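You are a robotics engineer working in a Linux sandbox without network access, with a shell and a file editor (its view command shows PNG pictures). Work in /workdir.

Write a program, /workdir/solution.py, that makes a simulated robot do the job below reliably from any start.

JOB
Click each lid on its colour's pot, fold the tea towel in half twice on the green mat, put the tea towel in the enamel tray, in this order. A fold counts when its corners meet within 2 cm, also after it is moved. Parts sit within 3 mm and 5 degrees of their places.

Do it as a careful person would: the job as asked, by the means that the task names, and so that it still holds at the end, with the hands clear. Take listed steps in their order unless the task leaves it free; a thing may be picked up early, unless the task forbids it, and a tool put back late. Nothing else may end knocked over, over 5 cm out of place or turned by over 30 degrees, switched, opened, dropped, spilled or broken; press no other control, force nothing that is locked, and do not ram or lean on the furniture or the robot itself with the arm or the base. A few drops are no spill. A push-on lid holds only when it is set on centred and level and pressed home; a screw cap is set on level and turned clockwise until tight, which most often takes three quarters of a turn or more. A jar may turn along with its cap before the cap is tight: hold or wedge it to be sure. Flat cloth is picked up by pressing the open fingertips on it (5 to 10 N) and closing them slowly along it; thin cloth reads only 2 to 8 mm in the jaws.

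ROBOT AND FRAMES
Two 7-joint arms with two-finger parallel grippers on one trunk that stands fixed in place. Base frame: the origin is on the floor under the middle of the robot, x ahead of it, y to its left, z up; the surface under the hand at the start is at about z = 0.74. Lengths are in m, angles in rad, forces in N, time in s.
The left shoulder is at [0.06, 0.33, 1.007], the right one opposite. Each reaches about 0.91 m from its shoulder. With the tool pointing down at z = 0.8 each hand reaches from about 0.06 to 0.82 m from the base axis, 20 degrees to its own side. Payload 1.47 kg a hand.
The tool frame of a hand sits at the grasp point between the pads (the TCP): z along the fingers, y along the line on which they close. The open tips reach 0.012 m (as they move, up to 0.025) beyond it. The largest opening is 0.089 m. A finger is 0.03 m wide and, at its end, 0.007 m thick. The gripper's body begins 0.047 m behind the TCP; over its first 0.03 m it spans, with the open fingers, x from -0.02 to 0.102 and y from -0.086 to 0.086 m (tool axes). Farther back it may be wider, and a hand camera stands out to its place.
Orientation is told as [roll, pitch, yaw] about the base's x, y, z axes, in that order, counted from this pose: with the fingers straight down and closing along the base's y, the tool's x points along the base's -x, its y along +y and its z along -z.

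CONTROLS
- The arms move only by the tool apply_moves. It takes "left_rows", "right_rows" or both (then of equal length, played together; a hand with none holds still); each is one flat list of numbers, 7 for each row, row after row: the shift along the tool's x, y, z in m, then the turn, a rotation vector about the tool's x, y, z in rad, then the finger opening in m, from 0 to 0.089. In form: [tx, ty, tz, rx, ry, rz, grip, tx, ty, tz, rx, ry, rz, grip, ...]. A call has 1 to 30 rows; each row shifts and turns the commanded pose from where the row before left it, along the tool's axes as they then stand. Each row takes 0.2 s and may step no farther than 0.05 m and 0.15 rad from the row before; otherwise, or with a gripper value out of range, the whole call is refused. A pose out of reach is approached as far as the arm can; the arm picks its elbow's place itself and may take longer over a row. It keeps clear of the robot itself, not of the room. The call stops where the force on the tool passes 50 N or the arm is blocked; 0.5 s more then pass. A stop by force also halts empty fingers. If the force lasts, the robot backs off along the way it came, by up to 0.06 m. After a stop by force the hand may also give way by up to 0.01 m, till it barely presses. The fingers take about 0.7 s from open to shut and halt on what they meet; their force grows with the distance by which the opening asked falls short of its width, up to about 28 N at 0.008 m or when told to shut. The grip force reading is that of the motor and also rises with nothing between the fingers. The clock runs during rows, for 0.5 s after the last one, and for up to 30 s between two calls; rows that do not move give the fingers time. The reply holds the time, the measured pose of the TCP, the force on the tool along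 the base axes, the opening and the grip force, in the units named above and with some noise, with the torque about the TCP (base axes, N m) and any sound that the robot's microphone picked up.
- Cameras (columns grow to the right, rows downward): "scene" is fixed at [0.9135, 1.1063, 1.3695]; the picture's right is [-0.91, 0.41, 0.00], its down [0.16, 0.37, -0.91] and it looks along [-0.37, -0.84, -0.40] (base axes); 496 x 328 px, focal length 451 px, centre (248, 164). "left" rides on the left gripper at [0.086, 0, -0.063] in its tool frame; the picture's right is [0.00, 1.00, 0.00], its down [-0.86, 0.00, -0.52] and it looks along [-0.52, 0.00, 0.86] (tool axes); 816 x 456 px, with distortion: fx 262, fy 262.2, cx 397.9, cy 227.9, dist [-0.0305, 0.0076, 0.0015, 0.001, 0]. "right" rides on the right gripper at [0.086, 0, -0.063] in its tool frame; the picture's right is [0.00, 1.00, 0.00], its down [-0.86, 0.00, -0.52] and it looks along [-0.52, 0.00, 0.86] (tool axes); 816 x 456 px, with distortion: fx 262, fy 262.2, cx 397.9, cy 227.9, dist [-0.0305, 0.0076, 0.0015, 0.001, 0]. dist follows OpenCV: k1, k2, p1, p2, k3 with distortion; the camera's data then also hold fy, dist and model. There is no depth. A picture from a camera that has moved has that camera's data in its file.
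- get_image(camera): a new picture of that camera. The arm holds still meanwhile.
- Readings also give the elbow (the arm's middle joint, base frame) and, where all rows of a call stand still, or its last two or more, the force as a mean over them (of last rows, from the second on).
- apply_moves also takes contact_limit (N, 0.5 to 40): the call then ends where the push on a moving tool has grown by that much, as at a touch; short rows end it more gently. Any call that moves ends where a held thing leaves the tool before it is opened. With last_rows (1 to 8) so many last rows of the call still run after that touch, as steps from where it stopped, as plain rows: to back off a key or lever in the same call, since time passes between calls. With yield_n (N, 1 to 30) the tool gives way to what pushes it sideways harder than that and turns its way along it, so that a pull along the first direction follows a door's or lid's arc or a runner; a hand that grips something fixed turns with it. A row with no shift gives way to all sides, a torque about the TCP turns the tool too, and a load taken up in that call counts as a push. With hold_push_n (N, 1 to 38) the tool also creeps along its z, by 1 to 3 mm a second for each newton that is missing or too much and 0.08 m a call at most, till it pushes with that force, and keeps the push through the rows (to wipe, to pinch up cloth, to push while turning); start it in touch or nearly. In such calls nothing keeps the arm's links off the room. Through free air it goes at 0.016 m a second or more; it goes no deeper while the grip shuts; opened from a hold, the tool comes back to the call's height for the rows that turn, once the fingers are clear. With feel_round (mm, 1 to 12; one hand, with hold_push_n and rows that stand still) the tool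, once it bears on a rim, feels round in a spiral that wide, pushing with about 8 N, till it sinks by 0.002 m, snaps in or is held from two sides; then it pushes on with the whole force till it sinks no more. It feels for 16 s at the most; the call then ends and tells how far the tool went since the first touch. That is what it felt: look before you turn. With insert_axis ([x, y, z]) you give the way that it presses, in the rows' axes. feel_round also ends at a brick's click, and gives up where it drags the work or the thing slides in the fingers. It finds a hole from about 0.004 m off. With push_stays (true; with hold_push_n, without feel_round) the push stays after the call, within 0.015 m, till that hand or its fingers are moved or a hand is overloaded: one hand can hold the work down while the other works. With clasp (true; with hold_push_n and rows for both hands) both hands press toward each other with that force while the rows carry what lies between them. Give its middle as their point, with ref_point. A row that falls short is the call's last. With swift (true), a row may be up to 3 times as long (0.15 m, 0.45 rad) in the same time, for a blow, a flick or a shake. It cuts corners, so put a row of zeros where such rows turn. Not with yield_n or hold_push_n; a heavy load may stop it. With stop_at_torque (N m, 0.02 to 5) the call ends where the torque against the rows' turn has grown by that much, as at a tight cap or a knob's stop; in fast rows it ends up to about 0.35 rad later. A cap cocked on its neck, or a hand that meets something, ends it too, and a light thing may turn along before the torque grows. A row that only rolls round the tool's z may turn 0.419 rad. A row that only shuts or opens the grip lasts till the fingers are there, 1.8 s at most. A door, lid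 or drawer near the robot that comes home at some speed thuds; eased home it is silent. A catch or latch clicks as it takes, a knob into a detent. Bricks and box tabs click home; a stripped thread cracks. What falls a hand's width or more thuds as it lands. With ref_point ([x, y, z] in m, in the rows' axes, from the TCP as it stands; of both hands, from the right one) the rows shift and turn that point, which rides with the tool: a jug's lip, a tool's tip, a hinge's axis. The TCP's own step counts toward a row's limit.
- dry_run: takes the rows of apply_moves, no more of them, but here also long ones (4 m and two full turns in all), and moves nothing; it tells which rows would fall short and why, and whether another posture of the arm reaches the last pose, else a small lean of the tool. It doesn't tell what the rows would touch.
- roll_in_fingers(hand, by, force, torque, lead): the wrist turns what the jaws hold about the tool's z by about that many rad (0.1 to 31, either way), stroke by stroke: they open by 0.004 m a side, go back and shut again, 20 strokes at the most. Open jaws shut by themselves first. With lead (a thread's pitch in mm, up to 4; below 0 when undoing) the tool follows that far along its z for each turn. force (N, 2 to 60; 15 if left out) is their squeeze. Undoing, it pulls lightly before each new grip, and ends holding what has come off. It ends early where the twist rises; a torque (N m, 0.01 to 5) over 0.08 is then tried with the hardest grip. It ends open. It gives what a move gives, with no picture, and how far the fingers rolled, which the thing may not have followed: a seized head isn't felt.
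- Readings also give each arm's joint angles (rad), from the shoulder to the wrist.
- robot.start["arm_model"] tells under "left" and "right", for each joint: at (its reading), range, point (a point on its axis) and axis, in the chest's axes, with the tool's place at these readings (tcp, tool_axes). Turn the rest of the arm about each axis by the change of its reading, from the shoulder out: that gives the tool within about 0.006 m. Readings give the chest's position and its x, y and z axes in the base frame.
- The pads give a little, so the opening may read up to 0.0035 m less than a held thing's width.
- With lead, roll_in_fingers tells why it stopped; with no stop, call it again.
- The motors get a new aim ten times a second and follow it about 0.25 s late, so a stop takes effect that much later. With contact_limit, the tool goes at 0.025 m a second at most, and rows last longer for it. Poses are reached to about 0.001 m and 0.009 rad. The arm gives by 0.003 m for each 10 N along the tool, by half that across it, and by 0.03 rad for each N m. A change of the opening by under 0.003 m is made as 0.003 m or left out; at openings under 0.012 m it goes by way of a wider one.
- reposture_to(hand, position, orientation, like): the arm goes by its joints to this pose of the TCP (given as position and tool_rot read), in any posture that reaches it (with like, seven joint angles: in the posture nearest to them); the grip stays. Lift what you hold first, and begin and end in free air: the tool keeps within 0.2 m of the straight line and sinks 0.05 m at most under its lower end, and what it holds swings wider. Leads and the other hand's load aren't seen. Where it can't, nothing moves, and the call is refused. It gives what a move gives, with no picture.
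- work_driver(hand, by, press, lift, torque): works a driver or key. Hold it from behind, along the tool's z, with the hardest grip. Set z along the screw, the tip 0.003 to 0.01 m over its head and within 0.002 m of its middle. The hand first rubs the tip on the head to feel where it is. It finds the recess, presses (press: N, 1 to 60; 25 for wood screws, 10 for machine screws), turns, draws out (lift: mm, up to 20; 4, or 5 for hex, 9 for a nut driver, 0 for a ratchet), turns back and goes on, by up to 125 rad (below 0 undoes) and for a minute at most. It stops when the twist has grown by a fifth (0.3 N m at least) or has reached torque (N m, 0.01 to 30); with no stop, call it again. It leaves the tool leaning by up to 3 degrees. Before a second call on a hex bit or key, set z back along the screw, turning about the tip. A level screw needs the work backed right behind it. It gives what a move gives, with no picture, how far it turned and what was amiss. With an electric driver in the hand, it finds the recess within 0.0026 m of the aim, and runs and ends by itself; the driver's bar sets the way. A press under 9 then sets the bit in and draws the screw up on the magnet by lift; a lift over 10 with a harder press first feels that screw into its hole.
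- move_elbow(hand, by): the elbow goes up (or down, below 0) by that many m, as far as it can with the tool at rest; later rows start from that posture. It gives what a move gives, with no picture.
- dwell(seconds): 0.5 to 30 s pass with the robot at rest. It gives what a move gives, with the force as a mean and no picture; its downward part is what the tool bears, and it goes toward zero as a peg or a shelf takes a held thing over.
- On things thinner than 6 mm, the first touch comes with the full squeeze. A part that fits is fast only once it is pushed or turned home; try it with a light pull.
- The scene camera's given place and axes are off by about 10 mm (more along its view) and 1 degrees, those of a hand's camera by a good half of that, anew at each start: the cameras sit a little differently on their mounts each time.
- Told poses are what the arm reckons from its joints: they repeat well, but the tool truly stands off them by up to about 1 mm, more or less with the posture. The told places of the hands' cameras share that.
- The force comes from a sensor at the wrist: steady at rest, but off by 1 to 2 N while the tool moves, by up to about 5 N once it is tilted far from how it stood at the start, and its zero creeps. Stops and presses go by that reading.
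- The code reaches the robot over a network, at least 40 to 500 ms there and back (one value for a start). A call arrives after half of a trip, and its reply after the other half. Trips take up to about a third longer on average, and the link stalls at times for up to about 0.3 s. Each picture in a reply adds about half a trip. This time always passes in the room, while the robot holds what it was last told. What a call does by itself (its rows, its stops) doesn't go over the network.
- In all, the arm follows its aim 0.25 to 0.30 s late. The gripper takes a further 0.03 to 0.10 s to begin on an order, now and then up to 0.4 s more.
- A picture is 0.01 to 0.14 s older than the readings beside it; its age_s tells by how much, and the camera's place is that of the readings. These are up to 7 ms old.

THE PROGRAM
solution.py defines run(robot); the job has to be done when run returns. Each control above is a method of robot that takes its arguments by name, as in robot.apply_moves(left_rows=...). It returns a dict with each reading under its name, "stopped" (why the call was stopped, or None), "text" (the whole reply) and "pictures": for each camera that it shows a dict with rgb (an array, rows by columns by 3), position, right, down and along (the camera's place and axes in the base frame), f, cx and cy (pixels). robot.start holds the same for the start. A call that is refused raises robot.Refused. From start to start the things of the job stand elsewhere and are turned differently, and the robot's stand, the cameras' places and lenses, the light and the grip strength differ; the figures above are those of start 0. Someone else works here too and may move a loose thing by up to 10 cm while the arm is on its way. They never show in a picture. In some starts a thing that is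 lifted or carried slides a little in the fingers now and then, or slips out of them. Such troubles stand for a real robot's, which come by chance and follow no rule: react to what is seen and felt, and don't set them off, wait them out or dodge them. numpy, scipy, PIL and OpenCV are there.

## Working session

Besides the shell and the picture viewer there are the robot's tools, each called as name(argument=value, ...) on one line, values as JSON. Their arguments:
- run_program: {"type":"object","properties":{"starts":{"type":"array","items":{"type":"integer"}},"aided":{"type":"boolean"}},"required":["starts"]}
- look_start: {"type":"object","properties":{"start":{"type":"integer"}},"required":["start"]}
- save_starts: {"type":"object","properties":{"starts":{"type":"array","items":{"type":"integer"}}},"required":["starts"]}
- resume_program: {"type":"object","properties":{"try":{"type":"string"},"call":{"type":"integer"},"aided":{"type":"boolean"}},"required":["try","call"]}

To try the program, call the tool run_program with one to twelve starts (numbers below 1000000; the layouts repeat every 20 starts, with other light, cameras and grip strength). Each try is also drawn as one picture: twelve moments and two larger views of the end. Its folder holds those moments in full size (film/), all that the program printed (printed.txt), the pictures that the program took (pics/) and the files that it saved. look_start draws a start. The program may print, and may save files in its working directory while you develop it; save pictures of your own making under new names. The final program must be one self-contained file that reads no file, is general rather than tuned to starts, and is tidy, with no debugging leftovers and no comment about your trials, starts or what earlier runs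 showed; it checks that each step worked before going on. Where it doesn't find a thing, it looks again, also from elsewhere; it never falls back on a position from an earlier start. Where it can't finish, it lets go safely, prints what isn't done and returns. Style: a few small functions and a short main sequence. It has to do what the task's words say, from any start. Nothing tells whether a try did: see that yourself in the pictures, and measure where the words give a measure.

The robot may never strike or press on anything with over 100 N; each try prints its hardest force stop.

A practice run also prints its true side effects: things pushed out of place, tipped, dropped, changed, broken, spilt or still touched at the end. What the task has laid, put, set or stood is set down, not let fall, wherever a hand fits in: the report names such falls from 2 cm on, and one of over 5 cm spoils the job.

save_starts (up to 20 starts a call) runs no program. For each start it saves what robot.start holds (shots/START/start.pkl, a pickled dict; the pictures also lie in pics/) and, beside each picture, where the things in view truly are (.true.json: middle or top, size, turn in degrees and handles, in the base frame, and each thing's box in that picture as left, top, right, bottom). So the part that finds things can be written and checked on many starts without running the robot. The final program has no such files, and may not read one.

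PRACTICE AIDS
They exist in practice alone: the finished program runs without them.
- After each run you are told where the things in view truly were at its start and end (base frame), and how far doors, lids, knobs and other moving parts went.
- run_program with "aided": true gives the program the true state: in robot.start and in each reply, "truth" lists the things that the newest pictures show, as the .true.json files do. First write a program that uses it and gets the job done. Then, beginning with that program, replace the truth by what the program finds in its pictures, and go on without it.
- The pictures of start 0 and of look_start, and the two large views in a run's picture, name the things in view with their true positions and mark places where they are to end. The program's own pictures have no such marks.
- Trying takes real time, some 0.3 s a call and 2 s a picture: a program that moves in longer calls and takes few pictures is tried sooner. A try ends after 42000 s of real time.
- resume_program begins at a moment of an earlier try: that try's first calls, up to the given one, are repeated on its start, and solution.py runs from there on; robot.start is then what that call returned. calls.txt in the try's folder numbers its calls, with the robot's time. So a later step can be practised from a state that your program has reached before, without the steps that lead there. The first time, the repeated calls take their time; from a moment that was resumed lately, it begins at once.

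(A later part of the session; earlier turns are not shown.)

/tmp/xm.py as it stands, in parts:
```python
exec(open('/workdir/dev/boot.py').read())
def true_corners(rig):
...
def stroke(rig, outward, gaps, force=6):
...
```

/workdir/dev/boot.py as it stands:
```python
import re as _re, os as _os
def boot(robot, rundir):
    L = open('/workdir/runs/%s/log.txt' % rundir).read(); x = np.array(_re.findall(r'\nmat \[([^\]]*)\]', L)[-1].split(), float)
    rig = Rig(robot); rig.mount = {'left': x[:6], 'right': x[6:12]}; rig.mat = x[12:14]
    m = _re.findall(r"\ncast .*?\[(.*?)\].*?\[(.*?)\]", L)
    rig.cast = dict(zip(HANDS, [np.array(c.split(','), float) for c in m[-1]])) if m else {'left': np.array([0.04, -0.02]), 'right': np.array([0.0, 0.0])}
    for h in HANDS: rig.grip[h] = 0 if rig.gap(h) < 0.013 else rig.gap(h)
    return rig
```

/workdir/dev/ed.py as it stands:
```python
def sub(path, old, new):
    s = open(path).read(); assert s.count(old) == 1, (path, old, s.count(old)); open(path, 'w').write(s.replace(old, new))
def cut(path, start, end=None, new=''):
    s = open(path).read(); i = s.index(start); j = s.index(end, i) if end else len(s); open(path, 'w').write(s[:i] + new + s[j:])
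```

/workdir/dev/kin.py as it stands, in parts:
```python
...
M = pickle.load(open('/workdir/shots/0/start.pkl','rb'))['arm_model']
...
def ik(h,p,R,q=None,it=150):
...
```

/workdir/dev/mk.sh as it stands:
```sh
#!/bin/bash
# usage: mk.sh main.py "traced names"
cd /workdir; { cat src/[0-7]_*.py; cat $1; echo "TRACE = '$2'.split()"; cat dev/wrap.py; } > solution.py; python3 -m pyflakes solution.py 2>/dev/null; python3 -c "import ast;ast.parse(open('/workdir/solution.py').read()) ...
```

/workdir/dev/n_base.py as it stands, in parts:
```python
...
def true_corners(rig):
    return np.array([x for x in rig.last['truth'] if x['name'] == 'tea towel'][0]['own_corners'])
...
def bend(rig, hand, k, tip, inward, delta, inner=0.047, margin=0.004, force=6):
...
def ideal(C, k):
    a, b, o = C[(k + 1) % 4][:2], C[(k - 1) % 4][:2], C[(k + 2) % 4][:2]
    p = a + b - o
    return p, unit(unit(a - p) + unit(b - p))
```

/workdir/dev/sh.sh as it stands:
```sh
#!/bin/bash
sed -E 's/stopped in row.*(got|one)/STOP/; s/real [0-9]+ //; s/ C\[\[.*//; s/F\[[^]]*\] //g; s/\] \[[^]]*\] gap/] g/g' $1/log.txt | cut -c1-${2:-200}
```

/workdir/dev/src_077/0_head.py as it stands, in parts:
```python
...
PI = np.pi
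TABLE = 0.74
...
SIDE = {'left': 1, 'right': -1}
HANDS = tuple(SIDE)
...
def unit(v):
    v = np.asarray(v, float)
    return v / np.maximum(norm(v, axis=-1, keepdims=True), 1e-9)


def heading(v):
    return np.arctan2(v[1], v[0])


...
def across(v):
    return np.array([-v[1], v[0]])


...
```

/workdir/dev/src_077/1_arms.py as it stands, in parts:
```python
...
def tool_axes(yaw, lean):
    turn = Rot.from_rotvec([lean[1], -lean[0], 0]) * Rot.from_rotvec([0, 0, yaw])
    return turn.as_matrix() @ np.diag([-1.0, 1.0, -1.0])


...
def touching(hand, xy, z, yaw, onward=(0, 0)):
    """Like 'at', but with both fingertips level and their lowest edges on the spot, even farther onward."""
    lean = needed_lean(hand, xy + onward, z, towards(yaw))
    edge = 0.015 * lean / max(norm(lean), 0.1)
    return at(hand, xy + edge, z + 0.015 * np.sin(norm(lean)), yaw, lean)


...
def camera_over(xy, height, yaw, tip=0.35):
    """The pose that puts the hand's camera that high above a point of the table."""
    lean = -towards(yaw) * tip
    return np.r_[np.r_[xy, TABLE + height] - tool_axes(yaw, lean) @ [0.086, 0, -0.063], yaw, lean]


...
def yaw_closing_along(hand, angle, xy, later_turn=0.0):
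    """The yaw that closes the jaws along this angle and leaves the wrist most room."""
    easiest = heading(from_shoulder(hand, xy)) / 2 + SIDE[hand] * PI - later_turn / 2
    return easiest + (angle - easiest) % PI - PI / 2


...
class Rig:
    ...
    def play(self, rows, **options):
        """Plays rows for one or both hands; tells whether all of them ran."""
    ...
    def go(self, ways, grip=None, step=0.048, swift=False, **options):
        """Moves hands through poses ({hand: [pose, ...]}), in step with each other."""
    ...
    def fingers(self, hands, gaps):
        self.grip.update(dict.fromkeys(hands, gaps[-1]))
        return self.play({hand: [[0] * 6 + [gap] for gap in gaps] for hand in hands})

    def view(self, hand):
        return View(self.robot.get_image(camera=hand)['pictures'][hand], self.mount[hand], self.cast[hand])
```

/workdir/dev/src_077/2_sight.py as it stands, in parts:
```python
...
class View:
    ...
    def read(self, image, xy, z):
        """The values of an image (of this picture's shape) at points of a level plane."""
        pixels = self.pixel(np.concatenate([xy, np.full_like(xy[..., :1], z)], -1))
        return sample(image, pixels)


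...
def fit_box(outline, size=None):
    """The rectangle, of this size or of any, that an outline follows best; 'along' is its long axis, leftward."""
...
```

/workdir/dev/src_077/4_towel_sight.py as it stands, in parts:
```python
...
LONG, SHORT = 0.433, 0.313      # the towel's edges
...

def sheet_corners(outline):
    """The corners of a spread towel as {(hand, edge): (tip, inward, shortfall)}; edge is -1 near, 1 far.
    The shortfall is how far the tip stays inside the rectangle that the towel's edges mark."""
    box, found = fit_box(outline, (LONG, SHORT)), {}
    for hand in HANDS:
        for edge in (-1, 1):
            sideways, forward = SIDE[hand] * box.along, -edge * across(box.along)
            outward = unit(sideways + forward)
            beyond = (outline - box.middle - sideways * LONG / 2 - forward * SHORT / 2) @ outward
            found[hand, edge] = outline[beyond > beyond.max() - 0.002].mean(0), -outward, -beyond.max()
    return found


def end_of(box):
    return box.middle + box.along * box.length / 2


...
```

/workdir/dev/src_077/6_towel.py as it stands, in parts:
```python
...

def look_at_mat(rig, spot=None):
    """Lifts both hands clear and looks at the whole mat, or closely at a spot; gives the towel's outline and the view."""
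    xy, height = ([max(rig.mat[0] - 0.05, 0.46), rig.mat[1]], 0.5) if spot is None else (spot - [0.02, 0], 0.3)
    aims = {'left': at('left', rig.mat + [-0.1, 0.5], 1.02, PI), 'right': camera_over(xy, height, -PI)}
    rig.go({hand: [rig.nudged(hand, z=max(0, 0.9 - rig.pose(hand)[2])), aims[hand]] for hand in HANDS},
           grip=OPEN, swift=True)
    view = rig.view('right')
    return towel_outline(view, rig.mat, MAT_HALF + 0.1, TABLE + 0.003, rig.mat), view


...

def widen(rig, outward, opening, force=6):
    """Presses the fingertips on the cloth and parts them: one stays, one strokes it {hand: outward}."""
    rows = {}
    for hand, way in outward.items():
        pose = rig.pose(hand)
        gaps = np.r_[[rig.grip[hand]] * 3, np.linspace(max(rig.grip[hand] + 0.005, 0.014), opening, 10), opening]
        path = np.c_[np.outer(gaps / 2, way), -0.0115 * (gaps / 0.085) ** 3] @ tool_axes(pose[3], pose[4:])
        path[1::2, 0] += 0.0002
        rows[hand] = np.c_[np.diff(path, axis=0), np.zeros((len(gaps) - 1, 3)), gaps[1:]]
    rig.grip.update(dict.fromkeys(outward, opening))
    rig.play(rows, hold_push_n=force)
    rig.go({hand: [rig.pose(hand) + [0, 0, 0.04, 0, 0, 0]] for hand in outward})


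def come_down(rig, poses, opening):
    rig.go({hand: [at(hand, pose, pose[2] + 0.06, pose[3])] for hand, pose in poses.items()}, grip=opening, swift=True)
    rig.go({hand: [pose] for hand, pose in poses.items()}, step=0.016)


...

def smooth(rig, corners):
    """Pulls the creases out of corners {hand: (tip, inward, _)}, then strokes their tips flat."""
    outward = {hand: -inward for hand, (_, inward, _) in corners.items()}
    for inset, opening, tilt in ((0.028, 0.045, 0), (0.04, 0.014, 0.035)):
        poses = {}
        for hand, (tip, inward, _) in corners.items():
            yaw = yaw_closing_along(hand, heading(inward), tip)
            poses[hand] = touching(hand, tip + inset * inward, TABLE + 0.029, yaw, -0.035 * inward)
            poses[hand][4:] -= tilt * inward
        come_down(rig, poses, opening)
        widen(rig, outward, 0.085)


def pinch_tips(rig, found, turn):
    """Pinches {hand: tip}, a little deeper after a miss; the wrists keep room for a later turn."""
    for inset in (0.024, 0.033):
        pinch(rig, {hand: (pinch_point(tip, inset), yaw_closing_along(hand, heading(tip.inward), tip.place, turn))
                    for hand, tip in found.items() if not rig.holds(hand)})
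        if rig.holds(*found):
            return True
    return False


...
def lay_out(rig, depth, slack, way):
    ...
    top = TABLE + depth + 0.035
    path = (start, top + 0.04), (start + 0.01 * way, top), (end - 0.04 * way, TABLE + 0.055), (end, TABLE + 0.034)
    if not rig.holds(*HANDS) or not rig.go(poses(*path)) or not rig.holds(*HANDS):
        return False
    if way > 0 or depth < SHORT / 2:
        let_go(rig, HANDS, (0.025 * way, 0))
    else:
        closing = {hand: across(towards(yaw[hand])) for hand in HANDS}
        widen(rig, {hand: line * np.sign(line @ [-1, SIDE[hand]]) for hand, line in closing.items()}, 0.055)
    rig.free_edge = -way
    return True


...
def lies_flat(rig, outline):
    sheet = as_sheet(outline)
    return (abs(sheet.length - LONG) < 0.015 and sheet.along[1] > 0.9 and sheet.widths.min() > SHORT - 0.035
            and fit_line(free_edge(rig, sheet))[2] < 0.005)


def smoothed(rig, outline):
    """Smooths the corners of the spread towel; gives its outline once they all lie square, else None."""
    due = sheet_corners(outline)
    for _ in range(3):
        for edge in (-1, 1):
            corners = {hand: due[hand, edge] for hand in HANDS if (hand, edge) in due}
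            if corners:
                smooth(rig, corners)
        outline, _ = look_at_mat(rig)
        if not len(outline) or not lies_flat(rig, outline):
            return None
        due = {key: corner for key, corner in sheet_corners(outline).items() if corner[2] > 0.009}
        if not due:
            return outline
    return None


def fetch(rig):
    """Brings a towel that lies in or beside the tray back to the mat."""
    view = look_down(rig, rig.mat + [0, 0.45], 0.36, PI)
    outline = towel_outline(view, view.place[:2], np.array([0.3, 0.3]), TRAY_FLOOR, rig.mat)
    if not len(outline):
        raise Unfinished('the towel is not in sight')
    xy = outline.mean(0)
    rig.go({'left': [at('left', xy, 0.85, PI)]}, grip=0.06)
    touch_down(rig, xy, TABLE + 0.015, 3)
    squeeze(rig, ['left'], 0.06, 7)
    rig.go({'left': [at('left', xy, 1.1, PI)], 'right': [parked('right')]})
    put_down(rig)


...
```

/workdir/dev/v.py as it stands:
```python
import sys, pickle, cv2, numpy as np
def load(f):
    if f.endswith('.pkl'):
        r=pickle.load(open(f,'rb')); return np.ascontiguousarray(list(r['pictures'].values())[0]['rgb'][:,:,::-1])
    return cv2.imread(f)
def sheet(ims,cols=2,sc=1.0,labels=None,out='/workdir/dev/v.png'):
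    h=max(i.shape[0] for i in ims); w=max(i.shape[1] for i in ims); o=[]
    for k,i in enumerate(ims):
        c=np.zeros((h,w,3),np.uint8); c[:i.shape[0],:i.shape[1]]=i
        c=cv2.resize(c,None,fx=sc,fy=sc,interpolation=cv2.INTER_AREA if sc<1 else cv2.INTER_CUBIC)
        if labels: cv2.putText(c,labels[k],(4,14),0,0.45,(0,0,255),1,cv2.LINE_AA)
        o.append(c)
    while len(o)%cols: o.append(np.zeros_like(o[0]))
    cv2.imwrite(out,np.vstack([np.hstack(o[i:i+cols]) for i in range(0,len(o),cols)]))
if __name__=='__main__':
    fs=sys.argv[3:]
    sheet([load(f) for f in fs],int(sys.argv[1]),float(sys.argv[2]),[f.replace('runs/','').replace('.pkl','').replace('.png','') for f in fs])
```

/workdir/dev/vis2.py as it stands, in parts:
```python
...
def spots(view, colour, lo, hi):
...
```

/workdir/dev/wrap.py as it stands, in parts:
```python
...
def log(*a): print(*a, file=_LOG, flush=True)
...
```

```bash
cd /workdir; cat > /tmp/n1.py <<'EOF'
def run(robot):
    rig = boot(robot, '077_start178'); rig.view('right'); rig.fingers(['left'], [0.06])
    for delta in (0.012, 0.018, 0.024, 0.03):
        tip, inward = ideal(true_corners(rig), 3)
        bend(rig, 'left', 3, tip, inward, delta, inner=0.044, margin=-0.004)
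EOF
cat dev/n_base.py /tmp/n1.py > /tmp/xm.py; dev/mk.sh /tmp/xm.py ""
```

```text
(no output)
```

resume_program(try="077_start178", call=79, aided=true)

```text
start 178: the program ran to its end; ended at 219 s after 26 calls; force stops 0; side effects: none; picture: runs/079_start178/film.png
truly, at the start (base frame, m): pot lid middle [0.307, 0.308, 0.757], turned -90.0 degrees; pot lid middle [0.277, 0.537, 0.753], turned -146.0 degrees; pot lid middle [0.3, 0.203, 0.755], turned 114.0 degrees; pot lid middle [0.307, 0.37, 0.757], turned -90.0 degrees; pot lid middle [0.307, 0.432, 0.757], turned -90.0 degrees; tea towel middle [0.359, -0.274, 0.76], its own corners [[0.36, -0.244, 0.746], [0.451, -0.369, 0.744], [0.39, -0.311, 0.795], [0.26, -0.183, 0.741]], 25% lying open; green mat top [0.5, -0.12, 0.74], turned 90.0 degrees; enamel tray top [0.55, 0.37, 0.753], turned -90.0 degrees; finger paint set middle [0.385, 0.37, 0.769], turned -90.0 degrees; finger paint board middle [0.475, 0.37, 0.744], turned -90.0 degrees; enamel tray middle [0.55, 0.37, 0.761], turned -90.0 degrees; drying rack middle [0.58, 0.715, 0.754], turned -90.0 degrees
truly, at the end (base frame, m): pot lid middle [0.307, 0.308, 0.757], turned -90.0 degrees; pot lid middle [0.277, 0.537, 0.753], turned -146.0 degrees; pot lid middle [0.3, 0.203, 0.755], turned 114.0 degrees; pot lid middle [0.307, 0.37, 0.757], turned -90.0 degrees; pot lid middle [0.307, 0.432, 0.757], turned -90.0 degrees; tea towel middle [0.522, -0.09, 0.741], its own corners [[0.362, 0.127, 0.741], [0.367, -0.309, 0.745], [0.68, -0.307, 0.743], [0.668, 0.12, 0.741]], 100% lying open; green mat top [0.5, -0.12, 0.74], turned 90.0 degrees; enamel tray top [0.55, 0.37, 0.753], turned -90.0 degrees; enamel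 tray middle [0.55, 0.37, 0.761], turned -90.0 degrees; finger paint board middle [0.475, 0.37, 0.744], turned -90.0 degrees; finger paint set middle [0.385, 0.37, 0.769], turned -90.0 degrees
```

```bash
cd /workdir; grep "^T" runs/079_start178/log.txt
```

```text
T down in 3.7 side 4.8 z 14.0 gap 0.0136 hand z 0.7708
T open in -8.3 side 5.9 z 0.0 gap 0.0480 hand z 0.7637
T closed 0.012 in 0.2 side 5.7 z 0.0 gap 0.0352 hand z 0.7650
T open in -3.4 side 5.0 z 9.0 gap 0.0600 hand z 0.7614
T LIFTED in -3.4 side 5.0 z 9.0 gap 0.0596 hand z 0.7967
T down in 0.1 side 2.8 z 9.0 gap 0.0140 hand z 0.7692
T open in -7.7 side 5.1 z 0.0 gap 0.0480 hand z 0.7635
T closed 0.018 in 7.2 side 4.1 z 0.0 gap 0.0296 hand z 0.7651
T open in -2.1 side 2.2 z 5.0 gap 0.0608 hand z 0.7610
T LIFTED in -4.9 side 3.6 z 5.0 gap 0.0600 hand z 0.7968
T down in -1.4 side 1.4 z 7.0 gap 0.0140 hand z 0.7682
T open in -9.1 side 3.7 z 0.0 gap 0.0480 hand z 0.7634
T closed 0.024 in 12.1 side 3.4 z 0.0 gap 0.0232 hand z 0.7655
T open in -4.2 side 2.9 z 4.0 gap 0.0600 hand z 0.7611
T LIFTED in -4.9 side 2.2 z 4.0 gap 0.0596 hand z 0.7972
T down in 0.0 side 1.4 z 4.0 gap 0.0136 hand z 0.7689
T open in 2.1 side 0.7 z 4.0 gap 0.0492 hand z 0.7631
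T closed 0.030 in 25.5 side 1.2 z 3.0 gap 0.0176 hand z 0.7654
T open in 12.7 side 1.3 z 1.0 gap 0.0608 hand z 0.7611
T LIFTED in 10.6 side 2.0 z 1.0 gap 0.0600 hand z 0.7980
```

```bash
cd /workdir; cat > /tmp/e2.py <<'EOF'
import sys; sys.path.insert(0,'/workdir/dev')
from ed import *
f='src/4_towel_sight.py'
cut(f, "def sheet_corners(outline):", "def end_of(box):", '''Corner = namedtuple('Corner', 'tip place inward shortfall excess')


def sheet_corners(outline):
    """The corners of a spread towel as {(hand, edge): Corner}; edge is -1 near, 1 far. A corner's place is where
    its edges would meet. A tucked tip falls short of the towel's rectangle; a raised one seems to exceed its place."""
    box, half, found = fit_box(outline, (LONG, SHORT)), np.array([LONG, SHORT]) / 2, {}
    for hand in HANDS:
        for edge in (-1, 1):
            axes = np.array([SIDE[hand] * box.along, -edge * across(box.along)])
            local = (outline - box.middle) @ axes.T - half
            meeting = np.array([np.median(local[(abs(local[:, 1 - k] + 0.065) < 0.025) & (local[:, k] > -0.1), k]) for k in (0, 1)])
            beyond = local @ unit([1, 1])
            found[hand, edge] = Corner(outline[beyond > beyond.max() - 0.002].mean(0), box.middle + (half + meeting) @ axes,
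                                       -unit(axes.sum(0)), -beyond.max(), beyond.max() - meeting @ unit([1, 1]))
    return found


''')
f='src/6_towel.py'
sub(f, "def look_at_mat(rig, spot=None):", "def look_at_mat(rig, spot=None, height=0.3):")
cut(f, "def widen(rig", "def come_down(", '''def stroke(rig, outward, openings):
    """Presses the fingertips on the cloth and takes the jaws through these openings: one finger
    stays, the one on the side {hand: outward} strokes the cloth. Then lifts the hands."""
    gaps = [max(rig.grip[min(outward)], 0.009)] * 3
    for opening in openings:
        gaps += [*np.linspace(gaps[-1], opening, int(abs(opening - gaps[-1]) / 0.0055) + 2)[1:], opening]
    rows, gaps = {}, np.array(gaps)
    for hand, way in outward.items():
        pose = rig.pose(hand)
        path = np.c_[np.outer(gaps / 2, way), -0.0115 * (gaps / 0.085) ** 3] @ tool_axes(pose[3], pose[4:])
        path[1::2, 0] += 0.0002
        rows[hand] = np.c_[np.diff(path, axis=0), np.zeros((len(gaps) - 1, 3)), np.where(gaps < 0.01, 0, gaps)[1:]]
    rig.grip.update(dict.fromkeys(outward, openings[-1]))
    rig.play(rows, hold_push_n=6)
    rig.go({hand: [rig.pose(hand) + [0, 0, 0.04, 0, 0, 0]] for hand in outward})


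''')
cut(f, "def smooth(rig, corners):", "def pinch_tips(", '''def smooth(rig, spots, openings):
    """Strokes corners outward from {(hand, edge): (xy, inward)}, edge by edge; the jaws come down at the first opening."""
    for edge in sorted({edge for _, edge in spots}):
        pair = {hand: spots[hand, edge] for hand in HANDS if (hand, edge) in spots}
        come_down(rig, {hand: touching(hand, xy, TABLE + 0.029, yaw_closing_along(hand, heading(inward), xy), -0.035 * inward)
                        for hand, (xy, inward) in pair.items()}, openings[0])
        stroke(rig, {hand: -inward for hand, (_, inward) in pair.items()}, openings[1:])


''')
sub(f, "widen(rig, {hand: line * np.sign(line @ [-1, SIDE[hand]]) for hand, line in closing.items()}, 0.055)",
       "stroke(rig, {hand: line * np.sign(line @ [-1, SIDE[hand]]) for hand, line in closing.items()}, [0.055])")
cut(f, "def smoothed(rig, outline):", "def fetch(", '''def smoothed(rig, outline):
    """Pulls tucked corners out, and bends raised ones down until they lie flat by themselves;
    gives the towel's outline once all lie square, else None."""
    corners = sheet_corners(outline)
    tucked, raised, unbent = set(corners), set(), set(corners)
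    for _ in range(4):
        smooth(rig, {key: (c.tip + 0.028 * c.inward, c.inward) for key, c in corners.items() if key in tucked}, (0.045, 0.085))
        smooth(rig, {key: (c.place + 0.037 * c.inward, c.inward) for key, c in corners.items() if key in raised},
               (0.014, 0.047, 0.026, 0.06))
        outline, _ = look_at_mat(rig, outline.mean(0), 0.26)
        if not len(outline) or not lies_flat(rig, outline):
            return None
        corners, unbent = sheet_corners(outline), unbent - raised
        tucked = {key for key, c in corners.items() if c.shortfall > 0.009}
        raised = {key for key, c in corners.items() if c.excess > 0.005 or key in unbent} - tucked
        if not tucked | raised:
            return outline
    return None


''')
sub(f, "if spot is None else (spot - [0.02, 0], 0.3)", "if spot is None else (spot - [0.02, 0], height)")
EOF
python3 /tmp/e2.py; grep -n "widen" src/*.py
cat > dev/tr.py <<'EOF'
_sheet_corners = sheet_corners
def sheet_corners(outline):
    r = _sheet_corners(outline)
    log('CORNERS', ' | '.join('%s%s short %.1f excess %.1f at %s' % ('NF'[k[1] > 0], k[0][0].upper(), 1e3 * c.shortfall, 1e3 * c.excess, np.round(1e3 * c.place).astype(int).tolist()) for k, c in r.items()))
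    return r
EOF
cat > /tmp/n1.py <<'EOF'
def run(robot):
    rig = boot(robot, '077_start178'); rig.free_edge = 1
    outline, _ = look_at_mat(rig)
    look_at_mat(rig, outline.mean(0), 0.26)
    smoothed(rig, outline)
EOF
cat dev/boot.py dev/tr.py /tmp/n1.py > /tmp/xm.py; dev/mk.sh /tmp/xm.py "smooth smoothed"
```

```text
(no output)
```

resume_program(try="077_start178", call=79, aided=true)

```text
start 178: the program ran to its end; ended at 194 s after 14 calls; force stops 0; side effects: none; picture: runs/080_start178/film.png
truly, at the start (base frame, m): pot lid middle [0.307, 0.308, 0.757], turned -90.0 degrees; pot lid middle [0.277, 0.537, 0.753], turned -146.0 degrees; pot lid middle [0.3, 0.203, 0.755], turned 114.0 degrees; pot lid middle [0.307, 0.37, 0.757], turned -90.0 degrees; pot lid middle [0.307, 0.432, 0.757], turned -90.0 degrees; tea towel middle [0.359, -0.274, 0.76], its own corners [[0.36, -0.244, 0.746], [0.451, -0.369, 0.744], [0.39, -0.311, 0.795], [0.26, -0.183, 0.741]], 25% lying open; green mat top [0.5, -0.12, 0.74], turned 90.0 degrees; enamel tray top [0.55, 0.37, 0.753], turned -90.0 degrees; finger paint set middle [0.385, 0.37, 0.769], turned -90.0 degrees; finger paint board middle [0.475, 0.37, 0.744], turned -90.0 degrees; enamel tray middle [0.55, 0.37, 0.761], turned -90.0 degrees; drying rack middle [0.58, 0.715, 0.754], turned -90.0 degrees
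truly, at the end (base frame, m): pot lid middle [0.307, 0.308, 0.757], turned -90.0 degrees; pot lid middle [0.277, 0.537, 0.753], turned -146.0 degrees; pot lid middle [0.3, 0.203, 0.755], turned 114.0 degrees; pot lid middle [0.307, 0.37, 0.757], turned -90.0 degrees; pot lid middle [0.307, 0.432, 0.757], turned -90.0 degrees; tea towel middle [0.515, -0.097, 0.741], its own corners [[0.349, 0.116, 0.741], [0.366, -0.319, 0.744], [0.679, -0.312, 0.742], [0.664, 0.122, 0.753]], 100% lying open; green mat top [0.5, -0.12, 0.74], turned 90.0 degrees; enamel tray top [0.55, 0.37, 0.753], turned -90.0 degrees; finger paint set middle [0.385, 0.37, 0.769], turned -90.0 degrees; finger paint board middle [0.475, 0.37, 0.744], turned -90.0 degrees; enamel tray middle [0.55, 0.37, 0.761], turned -90.0 degrees
```

```bash
cd /workdir; sed -E 's/real [0-9]+ //; s/F\[[^]]*\] //g; s/[lr] \[[^]]*\] \[[^]]*\] gap/g/g' runs/080_start178/log.txt | cut -c1-260; python3 dev/v.py 2 1 runs/080_start178/shot00[2-5]*.pkl
```

```text
  #1 t=171.1 g 0.0884 0.1 g 0.0888 0.1   D[311, 310, 435, 429, 537, 527] Z[1, 4, 3, 14] C[[351,117,741],[366,-318,744],[676,-311,743],[662,118,754]]
  #2 shot001_right [[0.351, 0.117, 0.741], [0.366, -0.318, 0.744], [0.676, -0.311, 0.743], [0.662, 0.118, 0.754]] open 1.00 d [311, 310, 435, 429, 537, 527]
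  #3 t=173.9 g 0.0884 0.1 g 0.0888 0.0   D[311, 310, 435, 429, 537, 527] Z[1, 4, 3, 14] C[[351,117,741],[366,-318,744],[676,-311,743],[662,118,754]]
  #4 shot002_right [[0.351, 0.117, 0.741], [0.366, -0.318, 0.744], [0.676, -0.311, 0.743], [0.662, 0.118, 0.754]] open 1.00 d [311, 310, 435, 429, 537, 527]
> smoothed <(756, 2)>
CORNERS NL short -2.3 excess -0.2 at [351, 117] | FL short 2.8 excess -4.4 at [668, 124] | NR short 1.2 excess -4.3 at [362, -319] | FR short 2.3 excess -3.5 at [677, -310]
> smooth {('left', -1): ([0.3717, 0.0974], [0.7235, -0.6903]), ('left', 1): ([0.6444, 0.1009], [-0.6903, -0.7235]), ('right', -1): ([0.386, -0.2968], [0.6903, 0.7235]), ('right', 1): ([0.6535, -0.2882], [-0.7235, 0.6903])}, (0.0450, 0.0850)
  #5 t=175.8 g 0.0452 0.1 g 0.0448 0.1   D[311, 310, 435, 429, 537, 527] Z[1, 4, 3, 14] C[[351,117,741],[366,-318,744],[676,-311,743],[662,118,754]]
  #6 t=177.5 g 0.0452 0.0 g 0.0448 0.0   D[311, 310, 435, 429, 537, 527] Z[1, 4, 3, 14] C[[351,117,741],[366,-318,744],[676,-311,743],[662,118,754]]
  #7 t=180.5 g 0.0860 2.3 g 0.0860 2.4 {'hold_push_n': 6}  D[313, 310, 436, 429, 538, 527] Z[1, 3, 3, 14] C[[349,117,741],[366,-319,743],[676,-311,743],[662,118,754]]
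  #8 t=182.2 g 0.0852 0.0 g 0.0852 0.0   D[312, 311, 436, 430, 538, 528] Z[1, 4, 3, 14] C[[349,117,741],[365,-319,744],[676,-311,743],[661,119,754]]
  #9 t=184.8 g 0.0452 0.0 g 0.0448 0.0   D[312, 311, 436, 430, 538, 528] Z[1, 4, 3, 14] C[[349,117,741],[365,-319,744],[676,-311,743],[661,119,754]]
  #10 t=186.3 g 0.0452 0.1 g 0.0448 0.0   D[314, 311, 436, 431, 538, 530] Z[1, 4, 3, 5] C[[349,117,741],[365,-319,744],[676,-311,743],[663,120,745]]
  #11 t=189.3 g 0.0864 2.4 g 0.0856 3.0 {'hold_push_n': 6}  D[315, 313, 435, 435, 541, 532] Z[1, 4, 2, 13] C[[349,116,741],[366,-319,744],[679,-313,742],[664,122,753]]
  #12 t=191.0 g 0.0852 0.0 g 0.0844 0.0   D[315, 313, 435, 434, 540, 532] Z[1, 4, 2, 13] C[[349,116,741],[366,-319,744],[679,-312,742],[664,122,753]]
< smooth None
> smooth {}, (0.0140, 0.0470, 0.0260, 0.0600)
< smooth None
  #13 t=193.6 g 0.0888 0.0 g 0.0884 0.0   D[315, 313, 435, 434, 540, 532] Z[1, 4, 2, 13] C[[349,116,741],[366,-319,744],[679,-312,742],[664,122,753]]
  #14 shot003_right [[0.349, 0.116, 0.741], [0.366, -0.319, 0.744], [0.679, -0.312, 0.742], [0.664, 0.122, 0.753]] open 1.00 d [315, 313, 435, 434, 540, 532]
< smoothed None
```

View /workdir/dev/v.png

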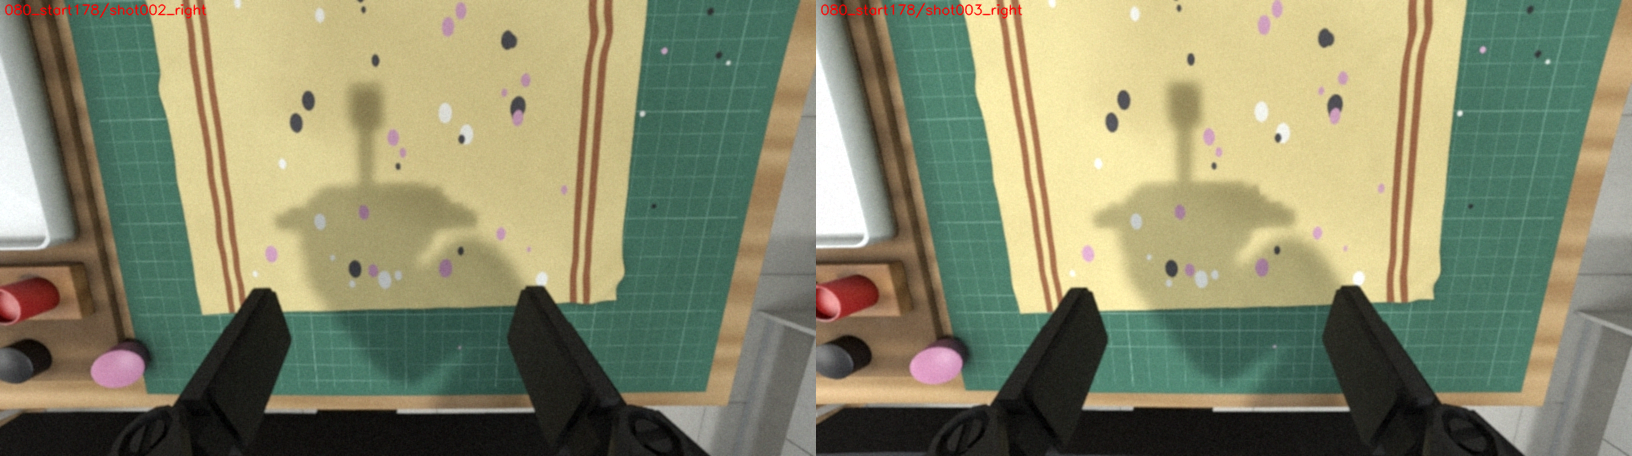

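```bash
cd /workdir; cat > /tmp/e3.py <<'EOF'
import sys; sys.path.insert(0,'/workdir/dev')
from ed import *
f='src/6_towel.py'
sub(f, "def look_at_mat(rig, spot=None, height=0.3):", "def look_at_mat(rig, spot=None, tip=0.35):")
sub(f, "(spot - [0.02, 0], height)", "(spot - [0.02, 0], 0.3)")
sub(f, "camera_over(xy, height, -PI)}", "camera_over(xy, height, -PI, tip)}")
sub(f, "look_at_mat(rig, outline.mean(0), 0.26)", "look_at_mat(rig, outline.mean(0) - [0.11, 0], 0.66)")
EOF
python3 /tmp/e3.py
cat > /tmp/r.py <<'EOF'
exec(open('/workdir/dev/p0.py').read())
import kin
print(kin.M['right']['range'])
for mat in ((0.5,-0.22),(0.5,-0.27),(0.6,-0.32),(0.45,-0.22),(0.75,-0.17)):
    for dx in (0,-0.03):
        mid=np.array([max(mat[0]-0.23,0.37)+0.15+dx, mat[1]+0.02]); p=camera_over(mid-[0.13,0],0.3,-PI,0.66)
        q,e=kin.ik('right',p[:3],tool_axes(p[3],p[4:])); print(mat,p.round(2),q.round(2),round(e,4))
EOF
python3 /tmp/r.py
cat > /tmp/n1.py <<'EOF'
def run(robot):
    rig = boot(robot, '077_start178'); rig.free_edge = 1
    outline, _ = look_at_mat(rig)
    smoothed(rig, outline)
EOF
cat dev/boot.py dev/tr.py /tmp/n1.py > /tmp/xm.py; dev/mk.sh /tmp/xm.py "smooth smoothed"
```

```text
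[[-3.05433, 3.05433], [-2.02458, 2.05949], [-3.05433, 3.05433], [-0.05236, 3.15905], [-3.05433, 3.05433], [-1.65806, 3.10669], [-3.05433, 3.05433]]
(0.5, -0.22) [ 0.36 -0.2   0.94 -3.14  0.66  0.  ] [ 0.49 -0.88  0.02  3.04 -0.66  0.48  1.02] 0.0
(0.5, -0.22) [ 0.33 -0.2   0.94 -3.14  0.66  0.  ] [ 0.61 -1.06  0.02  3.11 -0.62  0.63  1.04] 0.0
(0.5, -0.27) [ 0.36 -0.25  0.94 -3.14  0.66  0.  ] [ 0.31 -1.05  0.01  3.14 -0.43  0.46  0.65] 0.0
(0.5, -0.27) [ 0.33 -0.25  0.94 -3.14  0.66  0.  ] [ 0.46 -1.32 -0.06  3.16 -0.5   0.69  0.72] 0.0305
(0.6, -0.32) [ 0.36 -0.3   0.94 -3.14  0.66  0.  ] [ 0.13 -1.18 -0.02  3.16 -0.2   0.47  0.27] 0.0278
(0.6, -0.32) [ 0.33 -0.3   0.94 -3.14  0.66  0.  ] [ 0.21 -1.55 -0.09  3.16 -0.28  0.78  0.32] 0.076
(0.45, -0.22) [ 0.36 -0.2   0.94 -3.14  0.66  0.  ] [ 0.49 -0.88  0.02  3.04 -0.66  0.48  1.02] 0.0
(0.45, -0.22) [ 0.33 -0.2   0.94 -3.14  0.66  0.  ] [ 0.61 -1.06  0.02  3.11 -0.62  0.63  1.04] 0.0
(0.75, -0.17) [ 0.51 -0.15  0.94 -3.14  0.66  0.  ] [ 0.37 -0.17  0.    2.52 -0.96  0.27  1.24] 0.0
(0.75, -0.17) [ 0.48 -0.15  0.94 -3.14  0.66  0.  ] [ 0.4  -0.26  0.    2.61 -0.96  0.3   1.27] 0.0
```

resume_program(try="077_start178", call=79, aided=true)

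```text
start 178: the program ran to its end; ended at 216 s after 22 calls; force stops 0; side effects: none; picture: runs/081_start178/film.png
truly, at the start (base frame, m): pot lid middle [0.307, 0.308, 0.757], turned -90.0 degrees; pot lid middle [0.277, 0.537, 0.753], turned -146.0 degrees; pot lid middle [0.3, 0.203, 0.755], turned 114.0 degrees; pot lid middle [0.307, 0.37, 0.757], turned -90.0 degrees; pot lid middle [0.307, 0.432, 0.757], turned -90.0 degrees; tea towel middle [0.359, -0.274, 0.76], its own corners [[0.36, -0.244, 0.746], [0.451, -0.369, 0.744], [0.39, -0.311, 0.795], [0.26, -0.183, 0.741]], 25% lying open; green mat top [0.5, -0.12, 0.74], turned 90.0 degrees; enamel tray top [0.55, 0.37, 0.753], turned -90.0 degrees; finger paint set middle [0.385, 0.37, 0.769], turned -90.0 degrees; finger paint board middle [0.475, 0.37, 0.744], turned -90.0 degrees; enamel tray middle [0.55, 0.37, 0.761], turned -90.0 degrees; drying rack middle [0.58, 0.715, 0.754], turned -90.0 degrees
truly, at the end (base frame, m): pot lid middle [0.307, 0.308, 0.757], turned -90.0 degrees; pot lid middle [0.277, 0.537, 0.753], turned -146.0 degrees; pot lid middle [0.3, 0.203, 0.755], turned 114.0 degrees; pot lid middle [0.307, 0.37, 0.757], turned -90.0 degrees; pot lid middle [0.307, 0.432, 0.757], turned -90.0 degrees; tea towel middle [0.516, -0.096, 0.741], its own corners [[0.35, 0.117, 0.741], [0.366, -0.316, 0.747], [0.679, -0.308, 0.743], [0.654, 0.115, 0.761]], 100% lying open; green mat top [0.5, -0.12, 0.74], turned 90.0 degrees; enamel tray top [0.55, 0.37, 0.753], turned -90.0 degrees; finger paint set middle [0.385, 0.37, 0.769], turned -90.0 degrees; finger paint board middle [0.475, 0.37, 0.744], turned -90.0 degrees; enamel tray middle [0.55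, 0.37, 0.761], turned -90.0 degrees
```

```bash
cd /workdir; sed -E 's/real [0-9]+ //; s/F\[[^]]*\] //g; s/[lr] \[[^]]*\] \[[^]]*\] gap/g/g' runs/081_start178/log.txt | cut -c1-200; python3 dev/v.py 2 1 runs/081_start178/shot00[2-5]*.pkl
```

```text
  #1 t=171.3 g 0.0884 0.1 g 0.0888 0.1   D[311, 310, 435, 429, 537, 527] Z[1, 4, 3, 14] C[[351,117,741],[366,-318,744],[676,-311,743],[662,118,754]]
  #2 shot001_right [[0.351, 0.117, 0.741], [0.366, -0.318, 0.744], [0.676, -0.311, 0.743], [0.662, 0.118, 0.754]] open 1.00 d [311, 310, 435, 429, 537, 527]
> smoothed <(763, 2)>
CORNERS NL short -0.9 excess -0.9 at [352, 117] | FL short 1.2 excess -2.9 at [668, 124] | NR short 1.8 excess -4.6 at [362, -319] | FR short 0.8 excess -2.1 at [677, -310]
> smooth {('left', -1): ([0.3717, 0.0957], [0.7233, -0.6905]), ('left', 1): ([0.6452, 0.1021], [-0.6905, -0.7233]), ('right', -1): ([0.3849, -0.2952], [0.6905, 0.7233]), ('right', 1): ([0.6553, -0.288
  #3 t=174.1 g 0.0452 0.1 g 0.0448 0.1   D[311, 310, 435, 429, 537, 527] Z[1, 4, 3, 14] C[[351,117,741],[366,-318,744],[676,-311,743],[662,118,754]]
  #4 t=176.4 g 0.0452 0.0 g 0.0448 0.0   D[311, 310, 435, 429, 537, 527] Z[1, 4, 3, 14] C[[351,117,741],[366,-318,744],[676,-311,743],[662,118,754]]
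  #5 t=179.3 g 0.0856 2.1 g 0.0864 3.2 {'hold_push_n': 6}  D[312, 313, 437, 430, 541, 528] Z[1, 3, 3, 14] C[[346,120,741],[363,-317,743],[676,-309,743],[658,121,754]]
  #6 t=180.4 g 0.0848 0.0 g 0.0856 0.1   D[311, 313, 436, 430, 539, 528] Z[1, 4, 3, 14] C[[347,119,741],[363,-317,744],[676,-309,743],[658,121,754]]
  #7 t=182.3 g 0.0448 0.0 g 0.0456 0.1   D[311, 313, 436, 430, 539, 528] Z[1, 4, 3, 14] C[[347,119,741],[363,-317,744],[676,-309,743],[658,121,754]]
  #8 t=183.8 g 0.0448 0.0 g 0.0456 0.0   D[311, 313, 436, 430, 539, 528] Z[1, 4, 3, 7] C[[347,119,741],[363,-317,744],[676,-309,743],[658,121,747]]
  #9 t=186.8 g 0.0856 3.4 g 0.0856 3.5 {'hold_push_n': 6}  D[312, 314, 435, 431, 541, 527] Z[1, 4, 2, 12] C[[347,118,741],[364,-317,744],[678,-311,742],[659,120,752]]
  #10 t=188.5 g 0.0844 0.1 g 0.0844 0.2   D[311, 313, 435, 432, 541, 527] Z[1, 4, 2, 12] C[[347,118,741],[364,-317,744],[677,-311,742],[658,121,752]]
< smooth None
> smooth {}, (0.0140, 0.0470, 0.0260, 0.0600)
< smooth None
  #11 t=191.0 g 0.0884 0.1 g 0.0884 0.1   D[311, 313, 435, 432, 541, 527] Z[1, 4, 2, 12] C[[347,118,741],[364,-317,744],[677,-311,742],[658,121,752]]
  #12 shot002_right [[0.347, 0.118, 0.741], [0.364, -0.317, 0.744], [0.677, -0.311, 0.742], [0.658, 0.121, 0.752]] open 1.00 d [311, 313, 435, 432, 541, 527]
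CORNERS NL short -8.3 excess -12.6 at [320, 115] | FL short -4.7 excess 3.9 at [662, 126] | NR short 1.2 excess -14.7 at [346, -320] | FR short -1.2 excess 0.6 at [676, -308]
> smooth {}, (0.0450, 0.0850)
< smooth None
> smooth {('left', -1): ([0.3473, 0.09], [0.73, -0.6835]), ('left', 1): ([0.6369, 0.0992], [-0.6835, -0.73]), ('right', -1): ([0.3715, -0.2932], [0.6835, 0.73]), ('right', 1): ([0.6492, -0.2827], [-0.
  #13 t=193.7 g 0.0136 0.0 g 0.0144 0.0   D[311, 313, 435, 432, 541, 527] Z[1, 4, 2, 12] C[[347,118,741],[364,-317,744],[677,-311,742],[658,121,752]]
  #14 t=196.0 g 0.0136 0.1 g 0.0140 0.1   D[311, 314, 436, 432, 541, 528] Z[1, 6, 2, 12] C[[347,118,741],[363,-318,746],[677,-311,742],[658,121,752]]
  #15 t=201.3 g 0.0600 1.7 g 0.0604 1.4 {'hold_push_n': 6}  D[312, 312, 430, 432, 540, 524] Z[1, 10, 2, 12] C[[346,116,741],[365,-314,750],[677,-311,742],[658,121,752]]
  #16 t=202.3 g 0.0596 0.0 g 0.0600 0.0   D[312, 314, 433, 432, 541, 527] Z[1, 7, 2, 12] C[[346,117,741],[363,-316,747],[677,-311,742],[658,121,752]]
  #17 t=204.4 g 0.0140 0.0 g 0.0144 0.1   D[312, 314, 433, 432, 541, 527] Z[1, 7, 2, 12] C[[346,117,741],[363,-316,747],[677,-311,742],[658,121,752]]
  #18 t=205.9 g 0.0140 0.0 g 0.0144 0.1   D[312, 314, 433, 432, 541, 527] Z[1, 7, 2, 12] C[[346,117,741],[363,-316,747],[677,-311,742],[658,121,752]]
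  #19 t=211.2 g 0.0604 2.0 g 0.0612 1.9 {'hold_push_n': 6}  D[303, 312, 433, 424, 537, 517] Z[1, 7, 3, 21] C[[350,117,741],[366,-316,747],[678,-309,743],[653,114,761]]
  #20 t=212.9 g 0.0596 0.0 g 0.0604 0.1   D[304, 313, 433, 424, 537, 518] Z[1, 7, 3, 21] C[[350,117,741],[366,-316,747],[679,-308,743],[654,115,761]]
< smooth None
  #21 t=215.6 g 0.0888 0.0 g 0.0888 0.0   D[304, 313, 433, 424, 537, 518] Z[1, 7, 3, 21] C[[350,117,741],[366,-316,747],[679,-308,743],[654,115,761]]
  #22 shot003_right [[0.35, 0.117, 0.741], [0.366, -0.316, 0.747], [0.679, -0.308, 0.743], [0.654, 0.115, 0.761]] open 1.00 d [304, 313, 433, 424, 537, 518]
CORNERS NL short -0.4 excess -0.8 at [350, 116] | FL short -4.1 excess 3.2 at [665, 127] | NR short 0.9 excess -2.9 at [364, -319] | FR short -0.6 excess 0.1 at [677, -309]
< smoothed <(761, 2)>
```

View /workdir/dev/v.png

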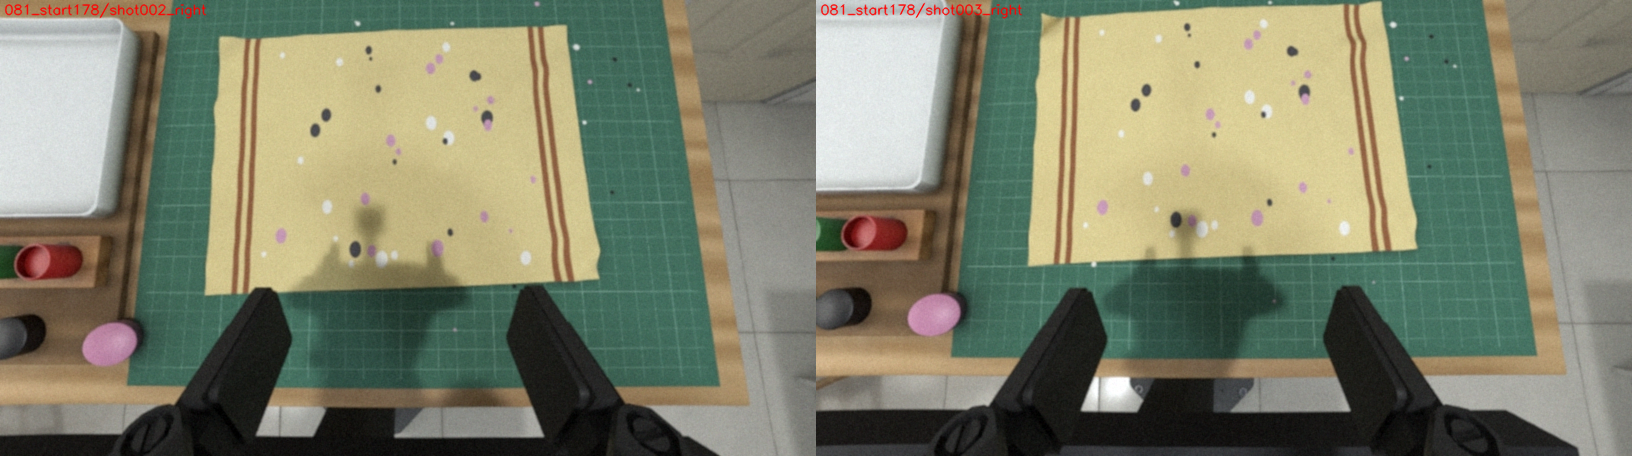

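```bash
cd /workdir; ls runs/081_start178/pics | head -80 | tr '\n' ' '; ls runs/079_start178/pics | tr '\n' ' '
```

```text
104_right.json 104_right.png 106_right.json 106_right.png 118_right.json 118_right.png 130_right.json 130_right.png 104_right.json 104_right.png 105_right.json 105_right.png 
```

```bash
cd /workdir; cat > /tmp/n1.py <<'EOF'
def true_corners(rig):
    return np.array([x for x in rig.last['truth'] if x['name'] == 'tea towel'][0]['own_corners'])
def ideal(C, k):
    a, b, o = C[(k + 1) % 4][:2], C[(k - 1) % 4][:2], C[(k + 2) % 4][:2]
    p = a + b - o
    return p, unit(unit(a - p) + unit(b - p))
def run(robot):
    rig = boot(robot, '077_start178'); rig.free_edge = 1
    for depth in (0.014, 0.011, 0.008, 0.005, 0.002):
        outline, _ = look_at_mat(rig)
        cs = sheet_corners(outline); C = true_corners(rig)
        log('T depth', depth, 'z', (1e3 * (C[:, 2] - TABLE)).round(), 'ideal', ideal(C, 3)[0], 'seen', cs['left', 1].place, 'tip', C[3], 'FR', C[2], cs['right', 1].place)
        g = 0.044
        smooth(rig, {k: (c.place + (g + depth - 0.007) * c.inward, c.inward) for k, c in cs.items() if k[1] > 0}, (0.014, g, g - 0.021, 0.06))
        rig.view('left'); rig.view('right')
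    C = true_corners(rig); log('T', C)
EOF
cat dev/boot.py /tmp/n1.py > /tmp/xm.py; dev/mk.sh /tmp/xm.py ""
```

```text
(no output)
```

resume_program(try="077_start178", call=79, aided=true)

```text
start 178: the program ran to its end; ended at 242 s after 40 calls; force stops 0; side effects: none; picture: runs/082_start178/film.png
truly, at the start (base frame, m): pot lid middle [0.307, 0.308, 0.757], turned -90.0 degrees; pot lid middle [0.277, 0.537, 0.753], turned -146.0 degrees; pot lid middle [0.3, 0.203, 0.755], turned 114.0 degrees; pot lid middle [0.307, 0.37, 0.757], turned -90.0 degrees; pot lid middle [0.307, 0.432, 0.757], turned -90.0 degrees; tea towel middle [0.359, -0.274, 0.76], its own corners [[0.36, -0.244, 0.746], [0.451, -0.369, 0.744], [0.39, -0.311, 0.795], [0.26, -0.183, 0.741]], 25% lying open; green mat top [0.5, -0.12, 0.74], turned 90.0 degrees; enamel tray top [0.55, 0.37, 0.753], turned -90.0 degrees; finger paint set middle [0.385, 0.37, 0.769], turned -90.0 degrees; finger paint board middle [0.475, 0.37, 0.744], turned -90.0 degrees; enamel tray middle [0.55, 0.37, 0.761], turned -90.0 degrees; drying rack middle [0.58, 0.715, 0.754], turned -90.0 degrees
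truly, at the end (base frame, m): pot lid middle [0.307, 0.308, 0.757], turned -90.0 degrees; pot lid middle [0.277, 0.537, 0.753], turned -146.0 degrees; pot lid middle [0.3, 0.203, 0.755], turned 114.0 degrees; pot lid middle [0.307, 0.37, 0.757], turned -90.0 degrees; pot lid middle [0.307, 0.432, 0.757], turned -90.0 degrees; tea towel middle [0.536, -0.093, 0.741], its own corners [[0.379, 0.127, 0.741], [0.378, -0.308, 0.745], [0.691, -0.311, 0.743], [0.693, 0.123, 0.746]], 100% lying open; green mat top [0.5, -0.12, 0.74], turned 90.0 degrees; enamel tray top [0.55, 0.37, 0.753], turned -90.0 degrees; enamel tray middle [0.55, 0.37, 0.761], turned -90.0 degrees; finger paint board middle [0.475, 0.37, 0.744], turned -90.0 degrees; finger paint set middle [0.385, 0.37, 0.769], turned -90.0 degrees; pink t-shirt middle [0.749, -0.161, 0.437], its own corners (two of the hem, then the upper outer ends) [[0.661, -0.169, 0.407], [0.734, -0.157, 0.407], [0.794, -0.26, 0.406], [0.69, -0.085, 0.406]], the middle of its top edge [0.836, -0.184, 0.407], 21% lying open
```

```bash
cd /workdir; grep -A3 "^T" runs/082_start178/log.txt | grep -v "#"; python3 dev/v.py 2 1 runs/082_start178/shot0{02,03,08,09,14,15}*.pkl
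```

```text
T depth 0.014 z [ 1.  4.  3. 14.] ideal [0.661 0.124] seen [0.6678341  0.12484728] tip [0.662 0.118 0.754] FR [ 0.676 -0.311  0.743] [ 0.67700887 -0.30971575]
--
T depth 0.011 z [ 1.  5.  2. 12.] ideal [0.671 0.122] seen [0.67539148 0.12329926] tip [0.672 0.121 0.752] FR [ 0.679 -0.313  0.742] [ 0.67647314 -0.31082767]
--
T depth 0.008 z [ 1.  5.  2. 10.] ideal [0.679 0.122] seen [0.68209087 0.12475799] tip [0.682 0.123 0.75 ] FR [ 0.683 -0.313  0.742] [ 0.68185544 -0.30925742]
--
T depth 0.005 z [ 1.  5.  3. 10.] ideal [0.686 0.126] seen [0.69068468 0.12608953] tip [0.689 0.125 0.75 ] FR [ 0.686 -0.31   0.743] [ 0.68520198 -0.3101187 ]
--
T depth 0.002 z [1. 5. 2. 7.] ideal [0.691 0.124] seen [0.69266773 0.12513253] tip [0.691 0.124 0.747] FR [ 0.689 -0.312  0.742] [ 0.68704406 -0.31037435]
--
T [[ 0.379  0.127  0.741]
 [ 0.378 -0.308  0.745]
 [ 0.691 -0.311  0.743]
 [ 0.693  0.123  0.746]]
```

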